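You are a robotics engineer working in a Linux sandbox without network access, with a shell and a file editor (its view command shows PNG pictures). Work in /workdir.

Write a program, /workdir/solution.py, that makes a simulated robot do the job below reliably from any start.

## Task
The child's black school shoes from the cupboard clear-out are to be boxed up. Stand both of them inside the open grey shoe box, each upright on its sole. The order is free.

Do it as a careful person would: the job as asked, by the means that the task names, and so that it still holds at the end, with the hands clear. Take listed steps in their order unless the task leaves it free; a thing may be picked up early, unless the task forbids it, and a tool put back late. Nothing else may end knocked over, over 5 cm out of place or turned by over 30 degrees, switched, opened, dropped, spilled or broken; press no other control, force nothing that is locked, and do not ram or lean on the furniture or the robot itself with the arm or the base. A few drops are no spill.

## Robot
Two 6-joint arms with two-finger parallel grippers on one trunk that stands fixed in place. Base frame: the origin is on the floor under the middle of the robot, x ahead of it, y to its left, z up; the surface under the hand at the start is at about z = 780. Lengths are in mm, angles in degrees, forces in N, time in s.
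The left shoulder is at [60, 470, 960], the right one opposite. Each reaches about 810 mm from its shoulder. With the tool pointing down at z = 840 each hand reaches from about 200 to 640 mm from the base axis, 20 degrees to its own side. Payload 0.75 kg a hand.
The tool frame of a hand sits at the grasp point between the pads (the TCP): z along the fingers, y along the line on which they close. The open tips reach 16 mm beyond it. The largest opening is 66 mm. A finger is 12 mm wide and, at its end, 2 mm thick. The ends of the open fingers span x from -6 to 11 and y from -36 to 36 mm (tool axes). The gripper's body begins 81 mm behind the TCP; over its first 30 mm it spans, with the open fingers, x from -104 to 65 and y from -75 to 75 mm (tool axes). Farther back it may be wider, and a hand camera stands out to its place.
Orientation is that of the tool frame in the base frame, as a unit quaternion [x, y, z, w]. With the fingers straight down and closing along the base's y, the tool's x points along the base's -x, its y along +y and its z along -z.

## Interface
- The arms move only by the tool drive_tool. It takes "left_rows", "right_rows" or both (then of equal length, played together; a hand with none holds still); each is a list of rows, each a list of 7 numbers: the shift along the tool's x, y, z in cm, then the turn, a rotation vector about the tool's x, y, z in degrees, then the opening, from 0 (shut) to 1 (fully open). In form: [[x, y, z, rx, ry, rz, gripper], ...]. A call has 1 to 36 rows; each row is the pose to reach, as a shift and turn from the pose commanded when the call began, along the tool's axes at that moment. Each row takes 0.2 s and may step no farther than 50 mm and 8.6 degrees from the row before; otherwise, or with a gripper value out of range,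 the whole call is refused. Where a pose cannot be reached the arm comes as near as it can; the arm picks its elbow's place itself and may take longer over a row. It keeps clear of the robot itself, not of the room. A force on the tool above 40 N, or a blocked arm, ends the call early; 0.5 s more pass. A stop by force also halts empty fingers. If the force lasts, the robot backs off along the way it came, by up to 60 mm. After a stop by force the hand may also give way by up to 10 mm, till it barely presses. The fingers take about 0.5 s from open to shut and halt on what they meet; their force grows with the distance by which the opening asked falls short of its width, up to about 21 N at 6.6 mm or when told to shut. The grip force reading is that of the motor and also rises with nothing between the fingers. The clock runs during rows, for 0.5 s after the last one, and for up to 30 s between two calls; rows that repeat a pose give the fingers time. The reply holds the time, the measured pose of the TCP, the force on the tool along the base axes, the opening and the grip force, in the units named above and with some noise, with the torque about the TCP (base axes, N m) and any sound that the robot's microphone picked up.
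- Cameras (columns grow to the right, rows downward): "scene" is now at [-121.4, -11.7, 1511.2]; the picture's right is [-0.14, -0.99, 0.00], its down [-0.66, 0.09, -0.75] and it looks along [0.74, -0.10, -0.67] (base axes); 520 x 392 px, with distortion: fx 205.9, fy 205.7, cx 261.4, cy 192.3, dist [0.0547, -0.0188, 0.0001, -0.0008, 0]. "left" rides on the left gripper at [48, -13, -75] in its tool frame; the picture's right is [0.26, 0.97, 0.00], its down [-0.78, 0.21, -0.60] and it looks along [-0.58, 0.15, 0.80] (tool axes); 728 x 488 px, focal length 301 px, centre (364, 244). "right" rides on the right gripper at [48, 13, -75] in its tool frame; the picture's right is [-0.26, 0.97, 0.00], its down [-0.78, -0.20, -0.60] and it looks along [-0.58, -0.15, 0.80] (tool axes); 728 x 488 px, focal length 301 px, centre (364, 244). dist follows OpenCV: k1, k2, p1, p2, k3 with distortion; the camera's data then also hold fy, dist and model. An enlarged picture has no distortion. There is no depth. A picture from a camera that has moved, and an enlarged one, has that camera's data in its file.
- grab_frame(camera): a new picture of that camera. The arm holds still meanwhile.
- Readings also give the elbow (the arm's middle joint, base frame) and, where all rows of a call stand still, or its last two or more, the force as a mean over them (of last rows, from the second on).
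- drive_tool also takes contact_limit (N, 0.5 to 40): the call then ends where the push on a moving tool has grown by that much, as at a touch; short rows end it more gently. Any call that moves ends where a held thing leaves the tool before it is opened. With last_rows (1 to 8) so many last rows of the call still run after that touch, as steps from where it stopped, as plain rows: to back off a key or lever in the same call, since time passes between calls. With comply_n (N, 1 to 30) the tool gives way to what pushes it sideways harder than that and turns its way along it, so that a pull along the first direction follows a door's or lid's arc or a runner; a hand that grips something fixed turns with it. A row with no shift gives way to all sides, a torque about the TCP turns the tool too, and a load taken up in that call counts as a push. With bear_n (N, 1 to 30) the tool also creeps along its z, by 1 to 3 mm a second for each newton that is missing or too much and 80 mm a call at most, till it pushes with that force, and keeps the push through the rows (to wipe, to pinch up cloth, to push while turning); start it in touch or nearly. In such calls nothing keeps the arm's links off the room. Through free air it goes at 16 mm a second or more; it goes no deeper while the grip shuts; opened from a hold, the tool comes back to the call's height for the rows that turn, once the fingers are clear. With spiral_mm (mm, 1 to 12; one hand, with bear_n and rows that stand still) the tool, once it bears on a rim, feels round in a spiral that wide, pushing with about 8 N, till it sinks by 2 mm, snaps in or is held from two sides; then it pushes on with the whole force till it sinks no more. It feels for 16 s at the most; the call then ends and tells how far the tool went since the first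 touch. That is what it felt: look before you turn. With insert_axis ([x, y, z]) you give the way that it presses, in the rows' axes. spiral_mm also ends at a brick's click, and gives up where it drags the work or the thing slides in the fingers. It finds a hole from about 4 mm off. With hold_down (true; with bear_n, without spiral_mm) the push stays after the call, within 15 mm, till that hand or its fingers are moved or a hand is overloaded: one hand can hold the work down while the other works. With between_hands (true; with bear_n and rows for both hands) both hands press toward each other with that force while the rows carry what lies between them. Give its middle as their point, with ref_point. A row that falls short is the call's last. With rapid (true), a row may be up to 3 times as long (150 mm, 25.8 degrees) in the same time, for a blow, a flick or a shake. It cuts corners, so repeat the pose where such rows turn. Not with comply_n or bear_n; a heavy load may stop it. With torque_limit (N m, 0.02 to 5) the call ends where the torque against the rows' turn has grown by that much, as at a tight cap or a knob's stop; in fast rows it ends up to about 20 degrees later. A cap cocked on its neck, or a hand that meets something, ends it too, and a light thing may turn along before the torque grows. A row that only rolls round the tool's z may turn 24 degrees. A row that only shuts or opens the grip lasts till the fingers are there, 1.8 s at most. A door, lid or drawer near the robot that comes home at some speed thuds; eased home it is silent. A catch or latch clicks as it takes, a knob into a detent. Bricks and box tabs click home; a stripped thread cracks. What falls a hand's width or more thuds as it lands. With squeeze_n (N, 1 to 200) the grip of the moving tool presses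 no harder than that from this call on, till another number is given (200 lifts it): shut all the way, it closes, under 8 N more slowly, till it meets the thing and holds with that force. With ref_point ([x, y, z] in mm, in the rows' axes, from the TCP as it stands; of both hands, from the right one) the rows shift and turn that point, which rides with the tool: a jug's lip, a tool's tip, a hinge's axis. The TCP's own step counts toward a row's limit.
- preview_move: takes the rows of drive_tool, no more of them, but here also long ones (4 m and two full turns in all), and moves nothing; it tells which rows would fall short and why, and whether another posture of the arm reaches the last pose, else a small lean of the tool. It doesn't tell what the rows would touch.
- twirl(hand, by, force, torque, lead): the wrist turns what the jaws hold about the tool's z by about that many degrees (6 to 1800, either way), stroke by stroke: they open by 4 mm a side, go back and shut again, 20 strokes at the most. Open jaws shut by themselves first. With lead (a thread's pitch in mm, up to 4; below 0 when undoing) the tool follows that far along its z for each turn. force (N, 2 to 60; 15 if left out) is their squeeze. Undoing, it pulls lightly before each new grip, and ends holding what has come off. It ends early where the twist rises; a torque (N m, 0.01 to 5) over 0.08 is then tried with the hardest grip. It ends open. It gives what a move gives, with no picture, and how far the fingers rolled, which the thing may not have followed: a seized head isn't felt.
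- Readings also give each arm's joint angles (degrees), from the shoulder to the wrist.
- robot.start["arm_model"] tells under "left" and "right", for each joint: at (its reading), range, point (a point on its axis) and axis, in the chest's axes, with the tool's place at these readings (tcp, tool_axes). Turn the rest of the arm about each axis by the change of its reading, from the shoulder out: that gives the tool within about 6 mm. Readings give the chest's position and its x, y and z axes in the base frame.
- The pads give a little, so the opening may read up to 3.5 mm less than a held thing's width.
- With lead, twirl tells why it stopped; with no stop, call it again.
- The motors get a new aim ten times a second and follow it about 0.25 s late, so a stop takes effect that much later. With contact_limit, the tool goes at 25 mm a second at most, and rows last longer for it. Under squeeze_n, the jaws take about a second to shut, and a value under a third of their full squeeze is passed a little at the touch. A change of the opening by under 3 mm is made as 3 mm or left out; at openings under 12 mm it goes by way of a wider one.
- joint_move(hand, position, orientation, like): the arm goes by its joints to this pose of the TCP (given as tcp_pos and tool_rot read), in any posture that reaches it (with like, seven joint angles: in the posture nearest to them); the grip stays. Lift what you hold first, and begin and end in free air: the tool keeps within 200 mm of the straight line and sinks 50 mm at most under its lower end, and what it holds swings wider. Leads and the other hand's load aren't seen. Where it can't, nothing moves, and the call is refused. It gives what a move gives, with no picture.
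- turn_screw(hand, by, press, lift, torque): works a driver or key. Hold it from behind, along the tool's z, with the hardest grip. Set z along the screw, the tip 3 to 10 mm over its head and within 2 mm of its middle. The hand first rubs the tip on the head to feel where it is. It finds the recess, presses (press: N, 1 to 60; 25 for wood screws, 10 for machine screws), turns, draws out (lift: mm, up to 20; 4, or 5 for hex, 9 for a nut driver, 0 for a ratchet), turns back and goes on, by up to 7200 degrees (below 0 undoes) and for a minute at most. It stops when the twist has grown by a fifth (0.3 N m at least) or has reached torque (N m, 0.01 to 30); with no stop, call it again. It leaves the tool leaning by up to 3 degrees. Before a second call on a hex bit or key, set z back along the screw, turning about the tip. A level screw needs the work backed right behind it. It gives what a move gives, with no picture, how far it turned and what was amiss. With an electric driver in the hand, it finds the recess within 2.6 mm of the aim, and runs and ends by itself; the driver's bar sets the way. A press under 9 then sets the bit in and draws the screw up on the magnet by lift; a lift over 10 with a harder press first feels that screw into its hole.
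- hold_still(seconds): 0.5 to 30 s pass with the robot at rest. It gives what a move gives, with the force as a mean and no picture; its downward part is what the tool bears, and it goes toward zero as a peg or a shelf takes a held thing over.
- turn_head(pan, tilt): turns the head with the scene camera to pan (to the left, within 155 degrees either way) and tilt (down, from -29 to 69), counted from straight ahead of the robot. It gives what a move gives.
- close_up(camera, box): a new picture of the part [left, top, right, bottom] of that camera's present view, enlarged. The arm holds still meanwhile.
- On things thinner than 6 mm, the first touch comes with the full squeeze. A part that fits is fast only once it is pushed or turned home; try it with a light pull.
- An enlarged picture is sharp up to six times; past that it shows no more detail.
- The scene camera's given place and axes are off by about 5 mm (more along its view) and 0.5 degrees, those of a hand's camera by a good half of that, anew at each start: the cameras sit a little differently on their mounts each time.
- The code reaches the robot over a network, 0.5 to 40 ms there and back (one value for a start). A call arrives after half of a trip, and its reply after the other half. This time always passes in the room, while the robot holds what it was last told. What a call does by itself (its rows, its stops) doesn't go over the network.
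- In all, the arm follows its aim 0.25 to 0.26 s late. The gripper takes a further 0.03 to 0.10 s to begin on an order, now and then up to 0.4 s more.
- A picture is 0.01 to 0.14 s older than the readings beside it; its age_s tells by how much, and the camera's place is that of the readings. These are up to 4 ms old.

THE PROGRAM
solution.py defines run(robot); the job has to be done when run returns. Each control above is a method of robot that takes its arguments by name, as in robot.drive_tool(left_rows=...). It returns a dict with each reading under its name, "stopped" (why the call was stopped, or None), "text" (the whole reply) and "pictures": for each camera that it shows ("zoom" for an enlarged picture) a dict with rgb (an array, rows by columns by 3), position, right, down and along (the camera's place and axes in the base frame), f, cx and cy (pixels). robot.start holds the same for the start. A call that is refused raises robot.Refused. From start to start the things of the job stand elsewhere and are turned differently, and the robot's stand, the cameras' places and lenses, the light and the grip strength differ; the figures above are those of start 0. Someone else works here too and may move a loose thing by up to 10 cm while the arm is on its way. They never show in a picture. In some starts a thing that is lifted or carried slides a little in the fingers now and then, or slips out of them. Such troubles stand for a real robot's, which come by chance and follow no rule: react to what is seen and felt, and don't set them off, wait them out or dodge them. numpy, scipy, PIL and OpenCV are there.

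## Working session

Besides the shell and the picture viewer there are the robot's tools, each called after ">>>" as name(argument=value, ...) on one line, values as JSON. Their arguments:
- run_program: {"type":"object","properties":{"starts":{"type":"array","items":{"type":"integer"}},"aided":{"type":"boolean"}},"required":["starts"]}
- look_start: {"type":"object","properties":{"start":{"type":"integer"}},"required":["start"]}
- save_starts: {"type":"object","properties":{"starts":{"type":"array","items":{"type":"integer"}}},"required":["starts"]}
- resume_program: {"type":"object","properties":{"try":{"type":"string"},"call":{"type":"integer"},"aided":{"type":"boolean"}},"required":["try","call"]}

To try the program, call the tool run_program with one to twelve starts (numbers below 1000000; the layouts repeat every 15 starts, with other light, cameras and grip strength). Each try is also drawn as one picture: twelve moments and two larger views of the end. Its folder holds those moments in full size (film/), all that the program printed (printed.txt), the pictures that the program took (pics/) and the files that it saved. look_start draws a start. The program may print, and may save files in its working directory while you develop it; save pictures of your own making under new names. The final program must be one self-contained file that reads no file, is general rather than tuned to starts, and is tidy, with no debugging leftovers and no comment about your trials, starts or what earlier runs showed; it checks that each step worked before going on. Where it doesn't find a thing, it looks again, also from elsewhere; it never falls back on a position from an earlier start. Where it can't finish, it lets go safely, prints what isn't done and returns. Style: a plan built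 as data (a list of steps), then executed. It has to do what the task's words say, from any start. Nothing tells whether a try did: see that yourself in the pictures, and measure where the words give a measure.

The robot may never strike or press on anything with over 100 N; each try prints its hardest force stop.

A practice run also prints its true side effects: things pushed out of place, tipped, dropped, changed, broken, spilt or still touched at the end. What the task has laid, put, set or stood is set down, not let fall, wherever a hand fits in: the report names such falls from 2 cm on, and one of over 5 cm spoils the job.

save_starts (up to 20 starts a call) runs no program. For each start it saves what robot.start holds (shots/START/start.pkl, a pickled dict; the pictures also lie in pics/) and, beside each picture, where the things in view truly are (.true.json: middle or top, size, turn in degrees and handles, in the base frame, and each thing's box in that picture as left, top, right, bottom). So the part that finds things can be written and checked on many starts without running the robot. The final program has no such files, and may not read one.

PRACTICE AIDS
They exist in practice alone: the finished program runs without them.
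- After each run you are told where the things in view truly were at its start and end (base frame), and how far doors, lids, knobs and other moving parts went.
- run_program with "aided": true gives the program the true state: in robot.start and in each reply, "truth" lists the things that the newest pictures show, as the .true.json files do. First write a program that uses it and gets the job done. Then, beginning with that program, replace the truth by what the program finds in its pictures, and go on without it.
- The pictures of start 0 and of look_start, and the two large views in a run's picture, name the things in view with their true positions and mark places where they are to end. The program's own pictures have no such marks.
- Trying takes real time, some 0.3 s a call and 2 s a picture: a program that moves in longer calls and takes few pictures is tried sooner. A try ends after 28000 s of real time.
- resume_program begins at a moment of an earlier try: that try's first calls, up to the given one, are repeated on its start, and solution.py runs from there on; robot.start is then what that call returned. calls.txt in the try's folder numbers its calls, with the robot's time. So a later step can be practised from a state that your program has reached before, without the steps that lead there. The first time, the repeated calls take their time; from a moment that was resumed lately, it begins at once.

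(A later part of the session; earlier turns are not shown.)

View /workdir/runs/009_start14/film.png

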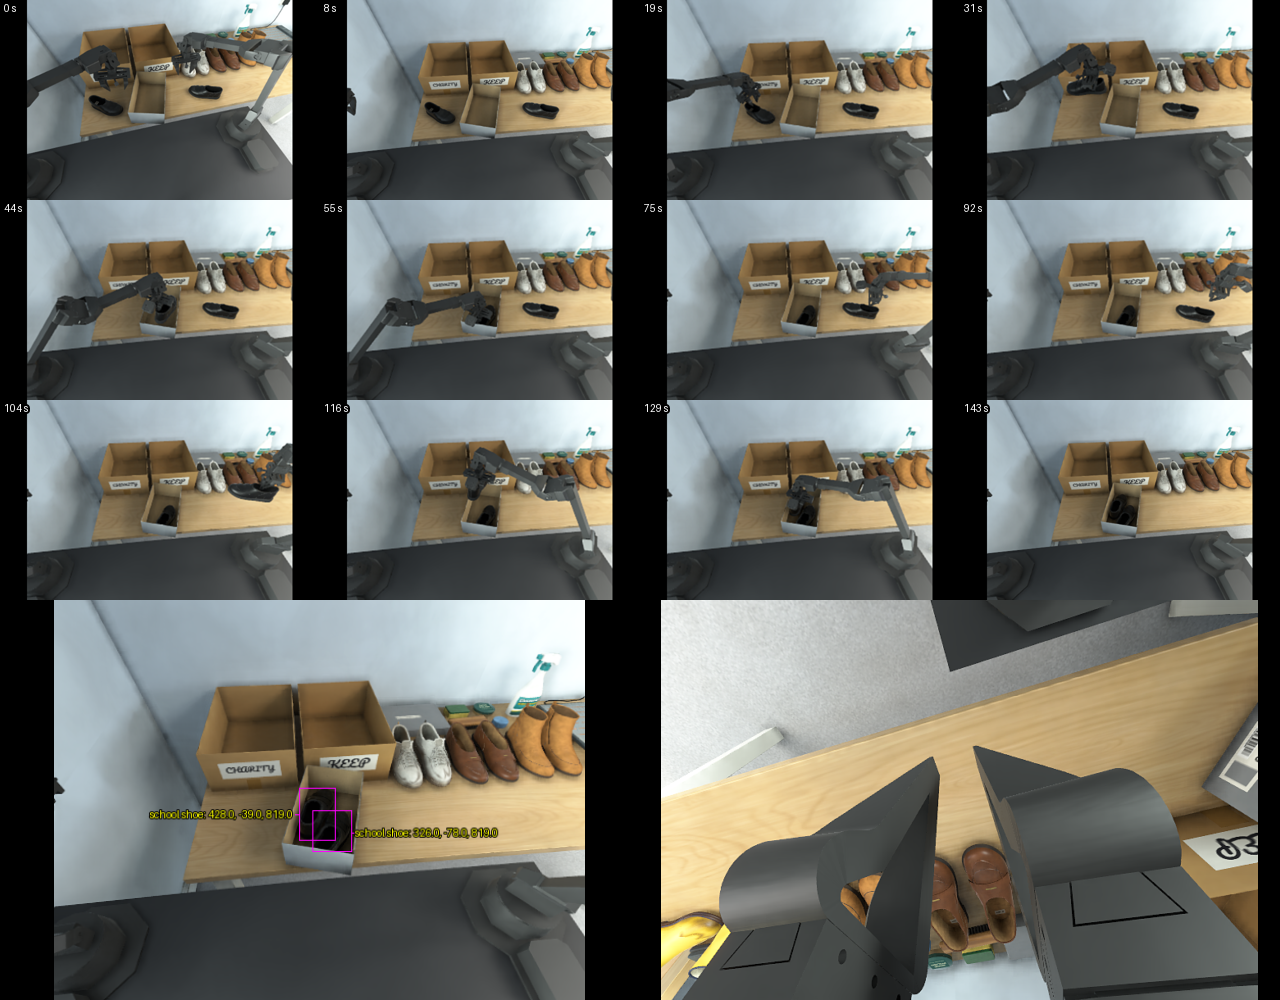

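```bash
cd /workdir; cut -c1-230 runs/009_start14/out.txt | grep -v "^  #.*descend" | head -150
```

```text
  #1 t=3.2 park/travel/move/drive left 13 [ 232.7  481.1 1078.2] F [9.9, -0.3, 5.9] w 65.9 0.0  
  #2 t=6.5 park/travel/move/drive right 14 [ 198.5 -619.9 1077. ] F [-4.1, 7.0, -9.5] w 65.9 0.1  
== plan
   FIT plan/survey/find_box [5] Box  0.63 [0.63] [375.7 -62.  780. ] yaw -15.4 tilt 0.0 | d 0.4s
   FIT plan/survey/find_shoes/identify_shoe [5, 7] Shoe 1 0.48 [0.24, 0.23] [ 352. -420.  780.] yaw 80.0 tilt 0.0 | d 0.2s
   FIT plan/survey/find_shoes/identify_shoe [5, 7] Shoe -1 0.81 [0.79, 0.82] [ 359.7 -423.8  780. ] yaw 64.6 tilt 0.0 | d 0.1s
   FIT plan/survey/find_shoes/identify_shoe [5, 6] Shoe 1 0.85 [0.83, 0.88] [387.  205.1 780. ] yaw -123.4 tilt 0.0 | d 0.1s
      belief -1 [ 359.7 -423.8  780. ] yaw 64.6 tilt 0.0 in box [  80.4 -353.1   -0. ] yaw 80.0 tilt 0.0
      belief 1 [387.  205.1 780. ] yaw -123.4 tilt 0.0 in box [-59.9 260.5   0. ] yaw -108.0 tilt 0.0
      truth [386.0, 205.0, 815.0] -124.0 0 [780.0, 850.0] in box [0. 0.] 0 []
      truth [355.0, -424.0, 815.0] 64.0 0 [780.0, 850.0] in box [0. 0.] 0 []
== reach left 1 [-45.   23.5  50. ] yaw 178.0 tilt 0.0
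  #8 t=13.4 reach/travel/move/drive left 12 [432.6 228.7 948.5] F [2.2, -1.1, 6.8] w 33.1 0.1  
   FIT reach/sight_shoe [9] Shoe 1 0.97 [0.97] [386.3 205.1 780. ] yaw -122.5 tilt 0.0 | d [ 1.6  0.1  3.8  2.  -0.2 -0.8] [-0.7  0.  -0.  -0.   0.   0.9] 0.1s
   FIT reach/sight_shoe [15] Shoe 1 0.95 [0.95] [387.  205.7 780. ] yaw -122.1 tilt 0.0 | d [-1.6 -1.3 -1.1  0.8 -0.4 -0.4] [ 0.7  0.6  0.  -0.   0.   0.5] 0.1s
      belief 1 [387.  205.7 780. ] yaw -122.1 tilt 0.0 in box [-60.  261.1   0. ] yaw -106.7 tilt 0.0
      truth [386.0, 205.0, 815.0] -124.0 0 [780.0, 850.0] in box [-62.1 260. ] -108 ([374.0, -62.0], -16.0)
      truth [355.0, -424.0, 815.0] 64.0 0 [780.0, 850.0] in box [  81.5 -353.2] 80 ([374.0, -62.0], -16.0)
== pinch left 1 [-45.   23.5  50. ] yaw 178.0 tilt 0.0
  #19 t=23.6 pinch/set_fingers/drive left 3 [430.7 233.4 826.2] F [1.2, 0.7, 6.9] w 3.5 32.9  
   FIT pinch [20] Shoe 1 0.85 [0.85] [381.7 212.2 780.6] yaw -125.8 tilt 1.7 | d [-5.3  6.5  0.6 -0.8  1.5 -3.8] 0.0s
      belief 1 [381.7 212.2 780.6] yaw -125.8 tilt 1.7 in box [-66.9 265.9   0.6] yaw -110.5 tilt 1.7
      truth [380.0, 212.0, 815.0] -130.0 0 [780.0, 850.0] in box [-69.8 265. ] -114 ([374.0, -62.0], -16.0)
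      truth [355.0, -424.0, 815.0] 64.0 0 [780.0, 850.0] in box [  81.5 -353.2] 80 ([374.0, -62.0], -16.0)
== lift left 1 
  #21 t=26.1 lift/move/drive left 9 [ 432.3  231.8 1020.9] F [-0.6, 0.4, -10.3] w 3.5 32.9  
   FIT lift/sight_load [22, 23] Shoe 1 0.82 [0.81, 0.83] [385.1 212.  975.2] yaw -126.9 tilt 2.7 | d [ 2.  -2.2  0.1  2.3 -1.8 -0.9] [ 2.1 -1.7  0.1  0.1 -0.1  0. ] 0.1s
      belief 1 [385.1 212.  975.2] yaw -126.9 tilt 2.7 in box [-63.6 266.7 195.2] yaw -111.5 tilt 2.7
      truth [384.0, 210.0, 1011.0] -128.0 3 [973.0, 1049.0] in box [-65.4 264.2] -112 ([374.0, -62.0], -16.0)
      truth [355.0, -424.0, 815.0] 64.0 0 [780.0, 850.0] in box [  81.5 -353.2] 80 ([374.0, -62.0], -16.0)
== carry left 1 [-41.2 -27.2   4. ] yaw -16.3 tilt 0.0
  #24 t=31.2 carry/carry_over/move/drive left 21 [ 355.3   83.3 1045.3] F [-14.3, 18.4, -11.6] w 3.5 33.2  
  #25 t=35.0 carry/carry_over/move/drive left 15 [ 300.9  -18.  1042.2] F [-11.5, 25.0, -12.2] w 3.5 33.6  
      belief 1 [ 328.6  -71.6 1001.8] yaw -31.2 tilt 6.8 in box [-42.8 -21.8 221.8] yaw -15.9 tilt 6.8
      truth [332.0, -67.0, 1039.0] -31.0 8 [989.0, 1088.0] in box [-39.  -16.4] -15 ([374.0, -62.0], -16.0)
      truth [355.0, -424.0, 815.0] 64.0 0 [780.0, 850.0] in box [  81.5 -353.2] 80 ([374.0, -62.0], -16.0)
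== lower left 1 [-41.2 -27.2   4. ] yaw -16.3 tilt 0.0
== line_up left 1 [-41.2 -27.2   4. ] yaw -16.3 tilt 0.0
   FIT lower/line_up/sight_goal/sight_load [26, 27] Shoe 1 0.82 [0.8, 0.84] [ 336.   -71.9 1004.7] yaw -30.9 tilt 7.5 | d [ 6.2  0.8  2.1 -0.2 -0.8  0.4] [ 5.3  0.7  0.9  0.6 -0.7 -0.4] 0.1s
   FIT lower/line_up/sight_goal/find_box [27] Box  0.87 [0.87] [375.2 -62.3 780. ] yaw -15.4 tilt 0.0 | d 0.0s
   FIT lower/line_up/sight_goal [26, 27] Box  0.86 [0.78, 0.87, 0.77, 0.84] [375.2 -62.3 780. ] yaw -15.4 tilt 0.0 | d [-0.5  0.1  0.1 -1.6 -0.9  1.2] [-0.3  0.1  0.2 -0.2  0.1  0.1] [-0.  0.  0.  0. -0. -0.] 0.2s
      belief 1 [ 335.7  -71.9 1005.1] yaw -30.8 tilt 7.6 in box [-35.5 -19.8 225.1] yaw -15.5 tilt 7.6
      truth [332.0, -67.0, 1039.0] -31.0 8 [989.0, 1088.0] in box [-39.  -16.4] -15 ([374.0, -62.0], -16.0)
      truth [355.0, -424.0, 815.0] 64.0 0 [780.0, 850.0] in box [  81.5 -353.2] 80 ([374.0, -62.0], -16.0)
== line_up left 1 [-41.2 -27.2   4. ] yaw -16.3 tilt 0.0
   FIT lower/line_up/sight_goal/sight_load [33, 34] Shoe 1 0.7 [0.81, 0.6] [326.4 -76.9 915.5] yaw -32.1 tilt 3.3 | d [ 1.2 -0.4 -1.3  0.9  1.5 -0.4] [ 1.5  0.  -0.5 -0.  -0.9 -0.8] 0.4s
   FIT lower/line_up/sight_goal/find_box [34] Box  0.83 [0.83] [375.2 -62.2 780. ] yaw -15.3 tilt 0.0 | d 0.0s
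   FIT lower/line_up/sight_goal [33, 34] Box  0.84 [0.7, 0.83, 0.81, 0.61] [375.2 -62.2 780. ] yaw -15.3 tilt 0.0 | d [ 0.5 -0.3 -1.4  0.1 -0.2  0. ] [ 0.7 -0.1 -0.8 -0.  -0.1 -0.1] [ 0. -0. -0. -0. -0. -0.] 0.2s
      belief 1 [327.1 -77.  914.7] yaw -32.2 tilt 3.2 in box [-42.5 -27.  134.7] yaw -16.8 tilt 3.2
      truth [326.0, -77.0, 950.0] -33.0 4 [908.0, 992.0] in box [-42.  -27.6] -17 ([374.0, -62.0], -16.0)
      truth [355.0, -424.0, 815.0] 64.0 0 [780.0, 850.0] in box [  81.5 -353.2] 80 ([374.0, -62.0], -16.0)
== line_up left 1 [-41.2 -27.2   4. ] yaw -16.3 tilt 0.0
   FIT lower/line_up/sight_goal/sight_load [39, 40] Shoe 1 0.76 [0.8, 0.71] [323.4 -75.6 857. ] yaw -32.4 tilt 6.8 | d [ 0.1  0.1 -0.3  0.7  1.5 -0.5] [-0.3  0.3 -0.3 -0.2 -0.1 -0.5] 0.3s
   FIT lower/line_up/sight_goal/find_box [40] Box  0.8 [0.8] [375.5 -62.3 780. ] yaw -15.3 tilt 0.0 | d 0.0s
   FIT lower/line_up/sight_goal [39, 40] Box  0.8 [0.56, 0.8, 0.79, 0.71] [375.5 -62.3 780. ] yaw -15.3 tilt 0.0 | d [-1.5  0.2  2.2 -0.2  0.3  0.2] [-1.5  0.2  2.1 -0.2  0.1  0.3] [ 0.  0. -0. -0. -0. -0.] 0.1s
      belief 1 [322.  -75.5 859.2] yaw -32.1 tilt 6.8 in box [-48.2 -26.9  79.2] yaw -16.8 tilt 6.8
      truth [324.0, -76.0, 892.0] -33.0 7 [844.0, 940.0] in box [-44.2 -27.2] -17 ([374.0, -62.0], -16.0)
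      truth [355.0, -424.0, 815.0] 64.0 0 [780.0, 850.0] in box [  81.5 -353.2] 80 ([374.0, -62.0], -16.0)
  #45 t=53.7 lower/touch_down/move/drive left 8 [297.9 -28.6 835.6] F [-4.6, 11.3, -2.9] w 3.5 33.1 8 stopped in row 6 (left hand): the force on the tool changed by as much as w
  #46 t=55.3 lower/touch_down/move/drive left 5 [298.5 -30.6 831.8] F [3.4, -6.0, 5.7] w 3.5 33.7 35 
  #47 t=56.0 lower/touch_down/move/drive left 1 [298.7 -29.3 831.6] F [-9.6, 20.0, -3.5] w 3.5 33.3  
      belief 1 [324.5 -75.2 782.2] yaw -31.6 tilt 6.4 in box [-45.8 -26.    2.2] yaw -16.2 tilt 6.4
      truth [326.0, -78.0, 819.0] -33.0 1 [784.0, 855.0] in box [-49.4 -23.5] -17 ([380.0, -69.0], -16.0)
      truth [355.0, -424.0, 815.0] 64.0 0 [780.0, 850.0] in box [  73.8 -348.1] 80 ([380.0, -69.0], -16.0)
== release left 1 [-41.2 -27.2   4. ] yaw -16.3 tilt 0.0
  #48 t=57.3 release/let_go/set_fingers/drive left 3 [299.  -30.1 832.8] F [-8.4, 16.0, -1.1] w 17.6 0.2  
  #49 t=58.8 release/move/drive left 5 [298.1 -27.2 939. ] F [0.7, -0.3, -8.2] w 17.6 0.0  
   FIT release [50, 51] Box  0.81 [0.74, 0.83] [382.  -69.2 780. ] yaw -15.4 tilt 0.0 | d [-0.1 -0.6 -0.8  0.2  0.5  0.4] [ 6.5 -6.9  0.   0.  -0.  -0.1] 0.1s
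   FIT release [50, 51] Shoe 1 0.84 [0.82, 0.86] [329.3 -78.9 782.1] yaw -32.3 tilt 0.5 | d [-7.   6.1 -1.9 -0.4  0.3 -0.6] [ 2.   2.  -1.7 -0.8 -0.   0.5] 0.1s
      belief 1 [329.3 -78.9 784. ] yaw -32.3 tilt 0.0 in box [-48.3 -23.4   4. ] yaw -16.9 tilt 0.0
      truth [326.0, -78.0, 819.0] -33.0 0 [784.0, 854.0] in box [-49.4 -23.5] -17 ([380.0, -69.0], -16.0)
      truth [355.0, -424.0, 815.0] 64.0 0 [780.0, 850.0] in box [  73.8 -348.1] 80 ([380.0, -69.0], -16.0)
== park left  
  #52 t=64.1 park/travel/move/drive left 21 [ 243.3  343.3 1063.4] F [9.0, -7.6, 5.4] w 17.6 0.0  
  #53 t=66.2 park/travel/move/drive left 8 [ 221.4  479.3 1081.6] F [7.4, -1.3, 2.9] w 17.6 0.1  
== reach right -1 [-45.  -23.5  50. ] yaw 2.0 tilt 0.0
  #54 t=69.1 reach/travel/move/drive right 12 [ 362.7 -475.7  949. ] F [1.1, -1.7, 6.2] w 33.1 0.1  
   FIT reach/sight_shoe [55] Shoe -1 0.91 [0.91] [ 359.3 -422.9  780. ] yaw 64.9 tilt 0.0 | d [ 0.9 -1.9  3.2 -0.5  0.  -0.4] [-0.4  0.9 -0.   0.  -0.   0.3] 0.1s
   FIT reach/sight_shoe [61] Shoe -1 0.88 [0.88] [ 358.8 -423.2  780. ] yaw 64.8 tilt 0.0 | d [ 1.1  0.6  1.3 -0.7  0.8 -0.1] [-0.5 -0.3 -0.   0.  -0.  -0.1] 0.1s
      belief -1 [ 358.8 -423.2  780. ] yaw 64.8 tilt 0.0 in box [  71.7 -347.4    0. ] yaw 80.2 tilt 0.0
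      truth [326.0, -78.0, 819.0] -33.0 0 [784.0, 854.0] in box [-49.4 -23.5] -17 ([380.0, -69.0], -16.0)
      truth [355.0, -424.0, 815.0] 64.0 0 [780.0, 850.0] in box [  73.8 -348.1] 80 ([380.0, -69.0], -16.0)
== pinch right -1 [-45.  -23.5  50. ] yaw 2.0 tilt 0.0
  #65 t=79.0 pinch/set_fingers/drive right 3 [ 359.7 -472.8  824.8] F [3.4, -0.8, 5.7] w 3.5 33.5  
   FIT pinch [66] Shoe -1 0.72 [0.72] [ 358.7 -426.4  781.5] yaw 64.4 tilt 0.5 | d [-0.1 -3.2  1.5 -0.5 -0.1 -0.4] 0.0s
      belief -1 [ 358.7 -426.4  781.5] yaw 64.4 tilt 0.5 in box [  72.5 -350.5    1.5] yaw 79.8 tilt 0.5
      truth [326.0, -78.0, 819.0] -33.0 0 [784.0, 854.0] in box [-49.4 -23.5] -17 ([380.0, -69.0], -16.0)
      truth [352.0, -425.0, 815.0] 67.0 0 [780.0, 850.0] in box [  71.2 -349.9] 83 ([380.0, -69.0], -16.0)
== lift right -1 
  #67 t=81.8 lift/move/drive right 9 [ 358.9 -473.1 1000.5] F [3.9, -0.5, 3.0] w 0.0 25.5  stopped in row 8 (right hand): the held thing left the tool; the commanded 
!!!! SETBACK stopped in row 8 (right hand): the held thing left the tool; the commanded pose is now the measured one
      belief -1 [ 356.3 -426.5  957.7] yaw 64.7 tilt 1.5 in box [  70.2 -351.3  177.7] yaw 80.1 tilt 1.5
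      truth [326.0, -78.0, 819.0] -33.0 0 [784.0, 854.0] in box [-49.4 -23.5] -17 ([380.0, -69.0], -16.0)
      truth [324.0, -502.0, 815.0] 62.0 0 [780.0, 850.0] in box [  65.5 -431.7] 78 ([380.0, -69.0], -16.0)
== recover
  #68 t=83.2 recover/let_go/set_fingers/drive right 3 [ 359.1 -473.1 1000.4] F [3.7, -0.4, 2.8] w 17.9 0.0  
  #69 t=85.9 park/travel/move/drive right 11 [ 199.2 -617.2 1068.6] F [2.1, -0.9, -8.7] w 17.9 0.1  
      truth [326.0, -78.0, 819.0] -33.0 0 [784.0, 854.0] in box [0. 0.] 0 []
      truth [324.0, -502.0, 815.0] 62.0 0 [780.0, 850.0] in box [0. 0.] 0 []
== plan
   FIT plan/survey/find_box [70] Box  0.61 [0.61] [382.  -68.2 780. ] yaw -15.4 tilt 0.0 | d 0.4s
   FIT plan/survey/find_shoes [70, 71, 72] Shoe -1 0.24 [0.13, 0.0, 0.16] [ 356.6 -425.9  780. ] yaw 64.7 tilt 0.0 | d [0. 0. 0. 0. 0. 0.] 0.1s
   FIT plan/survey/find_shoes [70, 71, 72] Shoe 1 0.77 [0.77, 0.0, 0.8] [328.9 -78.1 782.4] yaw -32.2 tilt 0.8 | d [-0.4 -0.2 -1.6 -0.8  0.2  0.1] 0.1s
   FIT plan/survey/find_shoes/identify_shoe [72] Shoe -1 0.83 [0.83] [ 329.2 -500.5  780. ] yaw 62.5 tilt 0.0 | d 0.1s
      belief 1 [328.9 -78.1 784. ] yaw -32.2 tilt 0.0 in box [-48.6 -23.6   4. ] yaw -16.8 tilt 0.0
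      belief -1 [ 329.2 -500.5  780. ] yaw 62.5 tilt 0.0 in box [  63.7 -430.8   -0. ] yaw 77.8 tilt 0.0
      truth [326.0, -78.0, 819.0] -33.0 0 [784.0, 854.0] in box [0. 0.] 0 []
      truth [324.0, -502.0, 815.0] 62.0 0 [780.0, 850.0] in box [0. 0.] 0 []
== reach right -1 [-45.  -23.5  50. ] yaw -178.0 tilt 0.0
  #73 t=92.2 reach/travel/move/drive right 18 [ 327.4 -549.5  941.5] F [1.4, 0.7, 6.6] w 33.1 0.0  
   FIT reach/sight_shoe [74] Shoe -1 0.95 [0.95] [ 327.1 -502.1  780. ] yaw 62.3 tilt 0.0 | d [ 4.7  3.5 -0.   0.7  0.  -0.6] [-2.1 -1.5 -0.   0.  -0.  -0.1] 0.0s
   FIT reach/sight_shoe [79] Shoe -1 0.95 [0.95] [ 327.  -502.2  780. ] yaw 62.2 tilt 0.0 | d [ 0.2  0.3 -1.4 -0.   0.1  0.1] [-0.1 -0.1  0.  -0.  -0.  -0.1] 0.1s
      belief -1 [ 327.  -502.2  780. ] yaw 62.2 tilt 0.0 in box [  62. -433.   -0.] yaw 77.6 tilt 0.0
      truth [326.0, -78.0, 819.0] -33.0 0 [784.0, 854.0] in box [0. 0.] 0 []
      truth [324.0, -502.0, 815.0] 62.0 0 [780.0, 850.0] in box [0. 0.] 0 []
== pinch right -1 [-45.  -23.5  50. ] yaw -178.0 tilt 0.0
  #83 t=101.5 pinch/set_fingers/drive right 3 [ 320.1 -554.7  825.9] F [0.0, -2.7, 7.3] w 3.5 32.4  
   FIT pinch [84] Shoe -1 0.87 [0.87] [ 317.5 -499.5  780.2] yaw 66.3 tilt 1.3 | d [-9.5  2.7  0.2  1.3  0.2  4. ] 0.1s
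      belief -1 [ 317.5 -499.5  780.2] yaw 66.3 tilt 1.3 in box [  52.2 -432.9    0.2] yaw 81.6 tilt 1.3
      truth [326.0, -78.0, 819.0] -33.0 0 [784.0, 854.0] in box [0. 0.] 0 []
      truth [314.0, -500.0, 815.0] 68.0 1 [780.0, 851.0] in box [0. 0.] 0 []
== lift right -1 
  #85 t=104.0 lift/move/drive right 9 [ 318.1 -554.6 1027.7] F [2.0, -0.3, -10.6] w 3.5 33.1  
   FIT lift/sight_load [86, 87] Shoe -1 0.75 [0.76, 0.75] [ 317.2 -501.1  981. ] yaw 67.3 tilt 2.7 | d [ 4.6 -1.4 -1.3 -1.1  0.7  1. ] [ 3.7 -1.8 -2.4  0.5 -0.1  0.3] 0.6s
      belief -1 [ 317.2 -501.1  981. ] yaw 67.3 tilt 2.7 in box [  52.3 -434.6  201. ] yaw 82.7 tilt 2.7
      truth [326.0, -78.0, 819.0] -33.0 0 [784.0, 854.0] in box [0. 0.] 0 []
      truth [312.0, -501.0, 1019.0] 67.0 2 [981.0, 1056.0] in box [0. 0.] 0 []
== carry right -1 [39.5 41.8  4. ] yaw -7.7 tilt 0.0
  #88 t=109.6 carry/carry_over/move/drive right 21 [ 346.6 -262.1 1036.7] F [-9.5, -8.1, -7.3] w 3.5 32.9  
  #89 t=113.2 carry/carry_over/move/drive right 15 [ 367.6  -52.5 1033.4] F [-15.9, -23.0, -13.7] w 3.5 32.8  
      belief -1 [432.6 -43.4 987.9] yaw -23.6 tilt 2.9 in box [ 42.2  37.3 207.9] yaw -8.2 tilt 2.9
      truth [326.0, -78.0, 819.0] -33.0 0 [784.0, 854.0] in box [-49.4 -23.5] -17 ([380.0, -69.0], -16.0)
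      truth [423.0, -51.0, 1026.0] -25.0 3 [985.0, 1066.0] in box [36.4 29.2] -9 ([380.0, -69.0], -16.0)
== lower right -1 [39.5 41.8  4. ] yaw -7.7 tilt 0.0
== line_up right -1 [39.5 41.8  4. ] yaw -7.7 tilt 0.0
   FIT lower/line_up/sight_goal/sight_load [90, 91] Shoe -1 0.79 [0.79, 0.79] [430.9 -50.2 986.1] yaw -24.0 tilt 2.4 | d [-0.8 -6.8 -1.  -0.6  0.4 -0.5] [-0.8 -7.4 -0.2 -1.3 -0.3 -0.2] 0.4s
   FIT lower/line_up/sight_goal/find_box [91] Box  0.84 [0.84] [381.8 -68.4 780. ] yaw -15.4 tilt 0.0 | d 0.1s
   FIT lower/line_up/sight_goal [90, 91] Box  0.82 [0.72, 0.84, 0.78, 0.79, 0.66, 0.82] [381.7 -68.4 780. ] yaw -15.4 tilt 0.0 | d [-3.   0.5  2.8  0.4 -0.4 -1.2] [-2.7 -0.   2.6  0.1 -0.8 -0.4] [-0.  0.  0.  0. -0.  0.] [-0.7  0.
      belief -1 [429.  -50.5 989.4] yaw -24.4 tilt 3.1 in box [ 40.8  29.7 209.4] yaw -9.0 tilt 3.1
      truth [326.0, -78.0, 819.0] -33.0 0 [784.0, 854.0] in box [-49.4 -23.5] -17 ([380.0, -69.0], -16.0)
      truth [423.0, -51.0, 1026.0] -25.0 3 [985.0, 1066.0] in box [36.4 29.2] -9 ([380.0, -69.0], -16.0)
== line_up right -1 [39.5 41.8  4. ] yaw -7.7 tilt 0.0
   FIT lower/line_up/sight_goal/sight_load [96, 97] Shoe -1 0.75 [0.78, 0.71] [428.2 -36.4 912.9] yaw -22.6 tilt 3.2 | d [-0.4  0.7  1.2  0.5  1.8  0.8] [-0.4  0.2  0.  -0.8 -0.8  0.8] 0.4s
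   FIT lower/line_up/sight_goal/find_box [97] Box  0.88 [0.88] [381.8 -68.6 780. ] yaw -15.4 tilt 0.0 | d 0.0s
   FIT lower/line_up/sight_goal [96, 97] Box  0.84 [0.65, 0.87, 0.76, 0.71, 0.79, 0.81] [381.8 -68.6 780. ] yaw -15.4 tilt 0.0 | d [-0.7  1.2  1.1  0.3  0.4 -0.6] [-0.7  0.5  0.7 -1.  -1.3 -0.5] [ 0. -0.  0.  0. -0. -0.] [-0.1  0.
      belief -1 [428.8 -37.2 914.6] yaw -23.1 tilt 1.9 in box [ 36.9  42.8 134.6] yaw -7.7 tilt 1.9
      truth [326.0, -78.0, 819.0] -33.0 0 [784.0, 854.0] in box [-49.4 -23.5] -17 ([380.0, -69.0], -16.0)
      truth [427.0, -39.0, 949.0] -23.0 1 [912.0, 986.0] in box [36.9 41.8] -7 ([380.0, -69.0], -16.0)
== line_up right -1 [39.5 41.8  4. ] yaw -7.7 tilt 0.0
   FIT lower/line_up/sight_goal/sight_load [102, 103] Shoe -1 0.6 [0.72, 0.18] [431.8 -29.6 862. ] yaw -23.7 tilt 4.5 | d [ 2.8  6.4  1.7  2.2  0.3 -0.6] [ 2.8  5.9  2.1  1.  -0.3 -0.5] 0.5s
```

```bash
cd /workdir; for s in 14 1; do echo "=========== $s"; cut -c1-230 runs/009_start$s/out.txt | grep -v "^  #.*descend" | grep -v "^  File\|^    [a-z~^]" | tail -32; done
```

```text
=========== 14
      truth [326.0, -78.0, 819.0] -33.0 0 [784.0, 854.0] in box [-49.4 -23.5] -17 ([380.0, -69.0], -16.0)
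      truth [428.0, -40.0, 894.0] -23.0 2 [855.0, 932.0] in box [38.1 41.1] -7 ([380.0, -69.0], -16.0)
  #107 t=132.9 lower/touch_down/move/drive right 9 [372.7 -41.4 830.3] F [9.9, 12.5, 5.0] w 3.5 33.1 8 stopped in row 9 (right hand): the force on the tool changed by as much as 
  #108 t=133.6 lower/touch_down/move/drive right 1 [372.5 -41.6 830.4] F [-7.7, -10.2, -2.0] w 3.5 32.3  
      belief -1 [430.6 -37.  784. ] yaw -23.9 tilt 2.7 in box [38.7 43.5  4. ] yaw -8.4 tilt 2.7
      truth [326.0, -78.0, 819.0] -33.0 0 [784.0, 854.0] in box [-50.4 -23.8] -17 ([381.0, -69.0], -16.0)
      truth [427.0, -39.0, 820.0] -25.0 1 [783.0, 856.0] in box [35.9 41.5] -9 ([381.0, -69.0], -16.0)
== release right -1 [39.5 41.8  4. ] yaw -7.7 tilt 0.0
  #109 t=135.0 release/let_go/set_fingers/drive right 3 [373.3 -42.  831. ] F [-7.9, -12.7, -0.6] w 17.6 0.1  
  #110 t=136.5 release/move/drive right 5 [373.2 -42.6 932.5] F [0.2, -0.2, -7.5] w 17.6 0.0  
   FIT release [111, 112] Box  0.85 [0.78, 0.87] [382.  -68.6 780. ] yaw -15.4 tilt 0.0 | d [-0.1 -0.4 -0.1  0.1 -0.5 -0. ] [ 0.3  0.   0.   0.  -0.   0. ] 0.1s
   FIT release [111, 112] Shoe -1 0.67 [0.62, 0.72] [430.7 -37.5 783. ] yaw -24.4 tilt 0.3 | d [-1.8  0.3 -1.   0.3  0.  -0.6] [ 0.4  0.2  0.6 -0.2  0.2  0.2] 0.1s
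      belief -1 [430.7 -37.5 784. ] yaw -24.4 tilt 0.0 in box [38.7 42.9  4. ] yaw -8.9 tilt 0.0
      truth [326.0, -78.0, 819.0] -33.0 0 [784.0, 854.0] in box [-50.4 -23.8] -17 ([381.0, -69.0], -16.0)
      truth [428.0, -39.0, 819.0] -25.0 0 [784.0, 854.0] in box [36.9 41.8] -9 ([381.0, -69.0], -16.0)
== park right  
  #113 t=141.8 park/travel/move/drive right 21 [ 186.7 -606.5 1072.9] F [-4.7, 6.4, -8.2] w 17.6 0.1  
  #114 t=142.5 park/travel/move/drive right 1 [ 185.9 -608.  1073.1] F [-5.2, 6.9, -9.3] w 17.6 0.1  
== plan
   FIT plan/survey/find_box [115] Box  0.61 [0.61] [382.5 -68.3 780. ] yaw -15.4 tilt 0.0 | d 0.6s
   FIT plan/survey/find_shoes [115, 116, 117] Shoe 1 0.65 [0.62, 0.0, 0.77] [329.2 -78.4 782.3] yaw -32.0 tilt 1.1 | d [ 0.9 -0.8 -1.7 -0.9  0.6  0.4] 0.1s
   FIT plan/survey/find_shoes [115, 116, 117] Shoe -1 0.59 [0.58, 0.59, 0.0] [431.8 -37.8 780.6] yaw -23.5 tilt 1.3 | d [ 0.7 -0.5 -3.4 -0.8  1.   0.9] 0.1s
      belief 1 [329.2 -78.4 782.3] yaw -32.0 tilt 1.1 in box [-48.7 -23.8   2.3] yaw -16.6 tilt 1.1
      truth [326.0, -78.0, 819.0] -33.0 0 [784.0, 854.0] in box [0. 0.] 0 []
      truth [428.0, -39.0, 819.0] -25.0 0 [784.0, 854.0] in box [0. 0.] 0 []
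Traceback (most recent call last):
ValueError: need at least one array to concatenate

=========== 1
      truth [466.0, 32.0, 890.0] -8.0 6 [844.0, 935.0] in box [32.9 41.8] -5 ([431.0, -8.0], -3.0)
      truth [388.0, -44.0, 819.0] 169.0 0 [784.0, 854.0] in box [-41.1 -38.2] 172 ([431.0, -8.0], -3.0)
  #85 t=97.9 lower/touch_down/move/drive left 8 [417.    7.7 832.3] F [-16.1, 21.5, -3.3] w 3.1 33.0 8 stopped in row 6 (left hand): the force on the tool changed by as much as w
  #86 t=99.5 lower/touch_down/move/drive left 5 [418.4   5.1 829.8] F [3.6, -3.0, 7.7] w 3.1 32.5 35 
  #87 t=100.2 lower/touch_down/move/drive left 1 [418.3   6.2 831.2] F [-15.2, 19.3, -2.3] w 3.1 33.0  
      belief 1 [467.   31.6 792.2] yaw -9.0 tilt 3.9 in box [34.3 37.8 12.2] yaw -5.4 tilt 3.9
      truth [466.0, 27.0, 820.0] -10.0 1 [783.0, 856.0] in box [33.1 36.8] -7 ([431.0, -8.0], -3.0)
      truth [388.0, -44.0, 819.0] 169.0 0 [784.0, 854.0] in box [-41.1 -38.2] 172 ([431.0, -8.0], -3.0)
== release left 1 [34.9 38.6  4. ] yaw -5.3 tilt 0.0
  #88 t=101.5 release/let_go/set_fingers/drive left 3 [418.1   6.2 832.7] F [-14.0, 18.8, -1.4] w 18.4 0.0  
  #89 t=103.1 release/move/drive left 5 [414.3  12.  932.9] F [-1.2, 1.7, -7.8] w 18.4 0.1  
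   FIT release [90, 91] Box  0.86 [0.9, 0.85] [430.5  -4.  780. ] yaw -3.6 tilt 0.0 | d [-0.6 -0.5 -0.7 -0.1  0.5 -0.6] [ 0.1  0.1  0.   0.  -0.  -0. ] 0.1s
   FIT release [90, 91] Shoe 1 0.78 [0.77, 0.79] [466.3  30.3 782.5] yaw -10.0 tilt 0.9 | d [-0.5 -1.4 -1.5 -0.2  0.9 -0.9] [ 3.1 -0.2 -2.9  0.5  0.6 -0.2] 0.1s
      belief 1 [466.3  30.3 784. ] yaw -10.0 tilt 0.0 in box [33.6 36.4  4. ] yaw -6.4 tilt 0.0
      truth [466.0, 26.0, 819.0] -10.0 0 [784.0, 854.0] in box [33.2 35.8] -7 ([431.0, -8.0], -3.0)
      truth [388.0, -44.0, 819.0] 169.0 0 [784.0, 854.0] in box [-41.1 -38.2] 172 ([431.0, -8.0], -3.0)
== park left  
  #92 t=107.4 park/travel/move/drive left 16 [ 234.2  475.4 1083.4] F [9.5, -1.4, 5.8] w 18.4 0.2  
== plan
   FIT plan/survey/find_box [93] Box  0.58 [0.58] [432.6  -4.6 780. ] yaw -3.5 tilt 0.0 | d 0.4s
   FIT plan/survey/find_shoes [93, 94, 95] Shoe -1 0.51 [0.55, 0.23, 0.0] [391.6 -40.3 782.4] yaw 168.6 tilt 0.2 | d [ 0.8  0.3 -1.6  0.1  0.1 -0.4] 0.1s
   FIT plan/survey/find_shoes [93, 94, 95] Shoe 1 0.61 [0.58, 0.65, 0.0] [471.3  29.6 778.9] yaw -9.9 tilt 0.8 | d [ 3.  -0.1 -5.1 -0.2  0.8 -0.1] 0.1s
      belief 1 [471.3  29.6 778.9] yaw -9.9 tilt 0.8 in box [36.6 36.5 -1.1] yaw -6.4 tilt 0.8
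      truth [466.0, 26.0, 819.0] -10.0 0 [784.0, 854.0] in box [0. 0.] 0 []
      truth [388.0, -44.0, 819.0] 169.0 0 [784.0, 854.0] in box [0. 0.] 0 []
Traceback (most recent call last):
ValueError: need at least one array to concatenate
```

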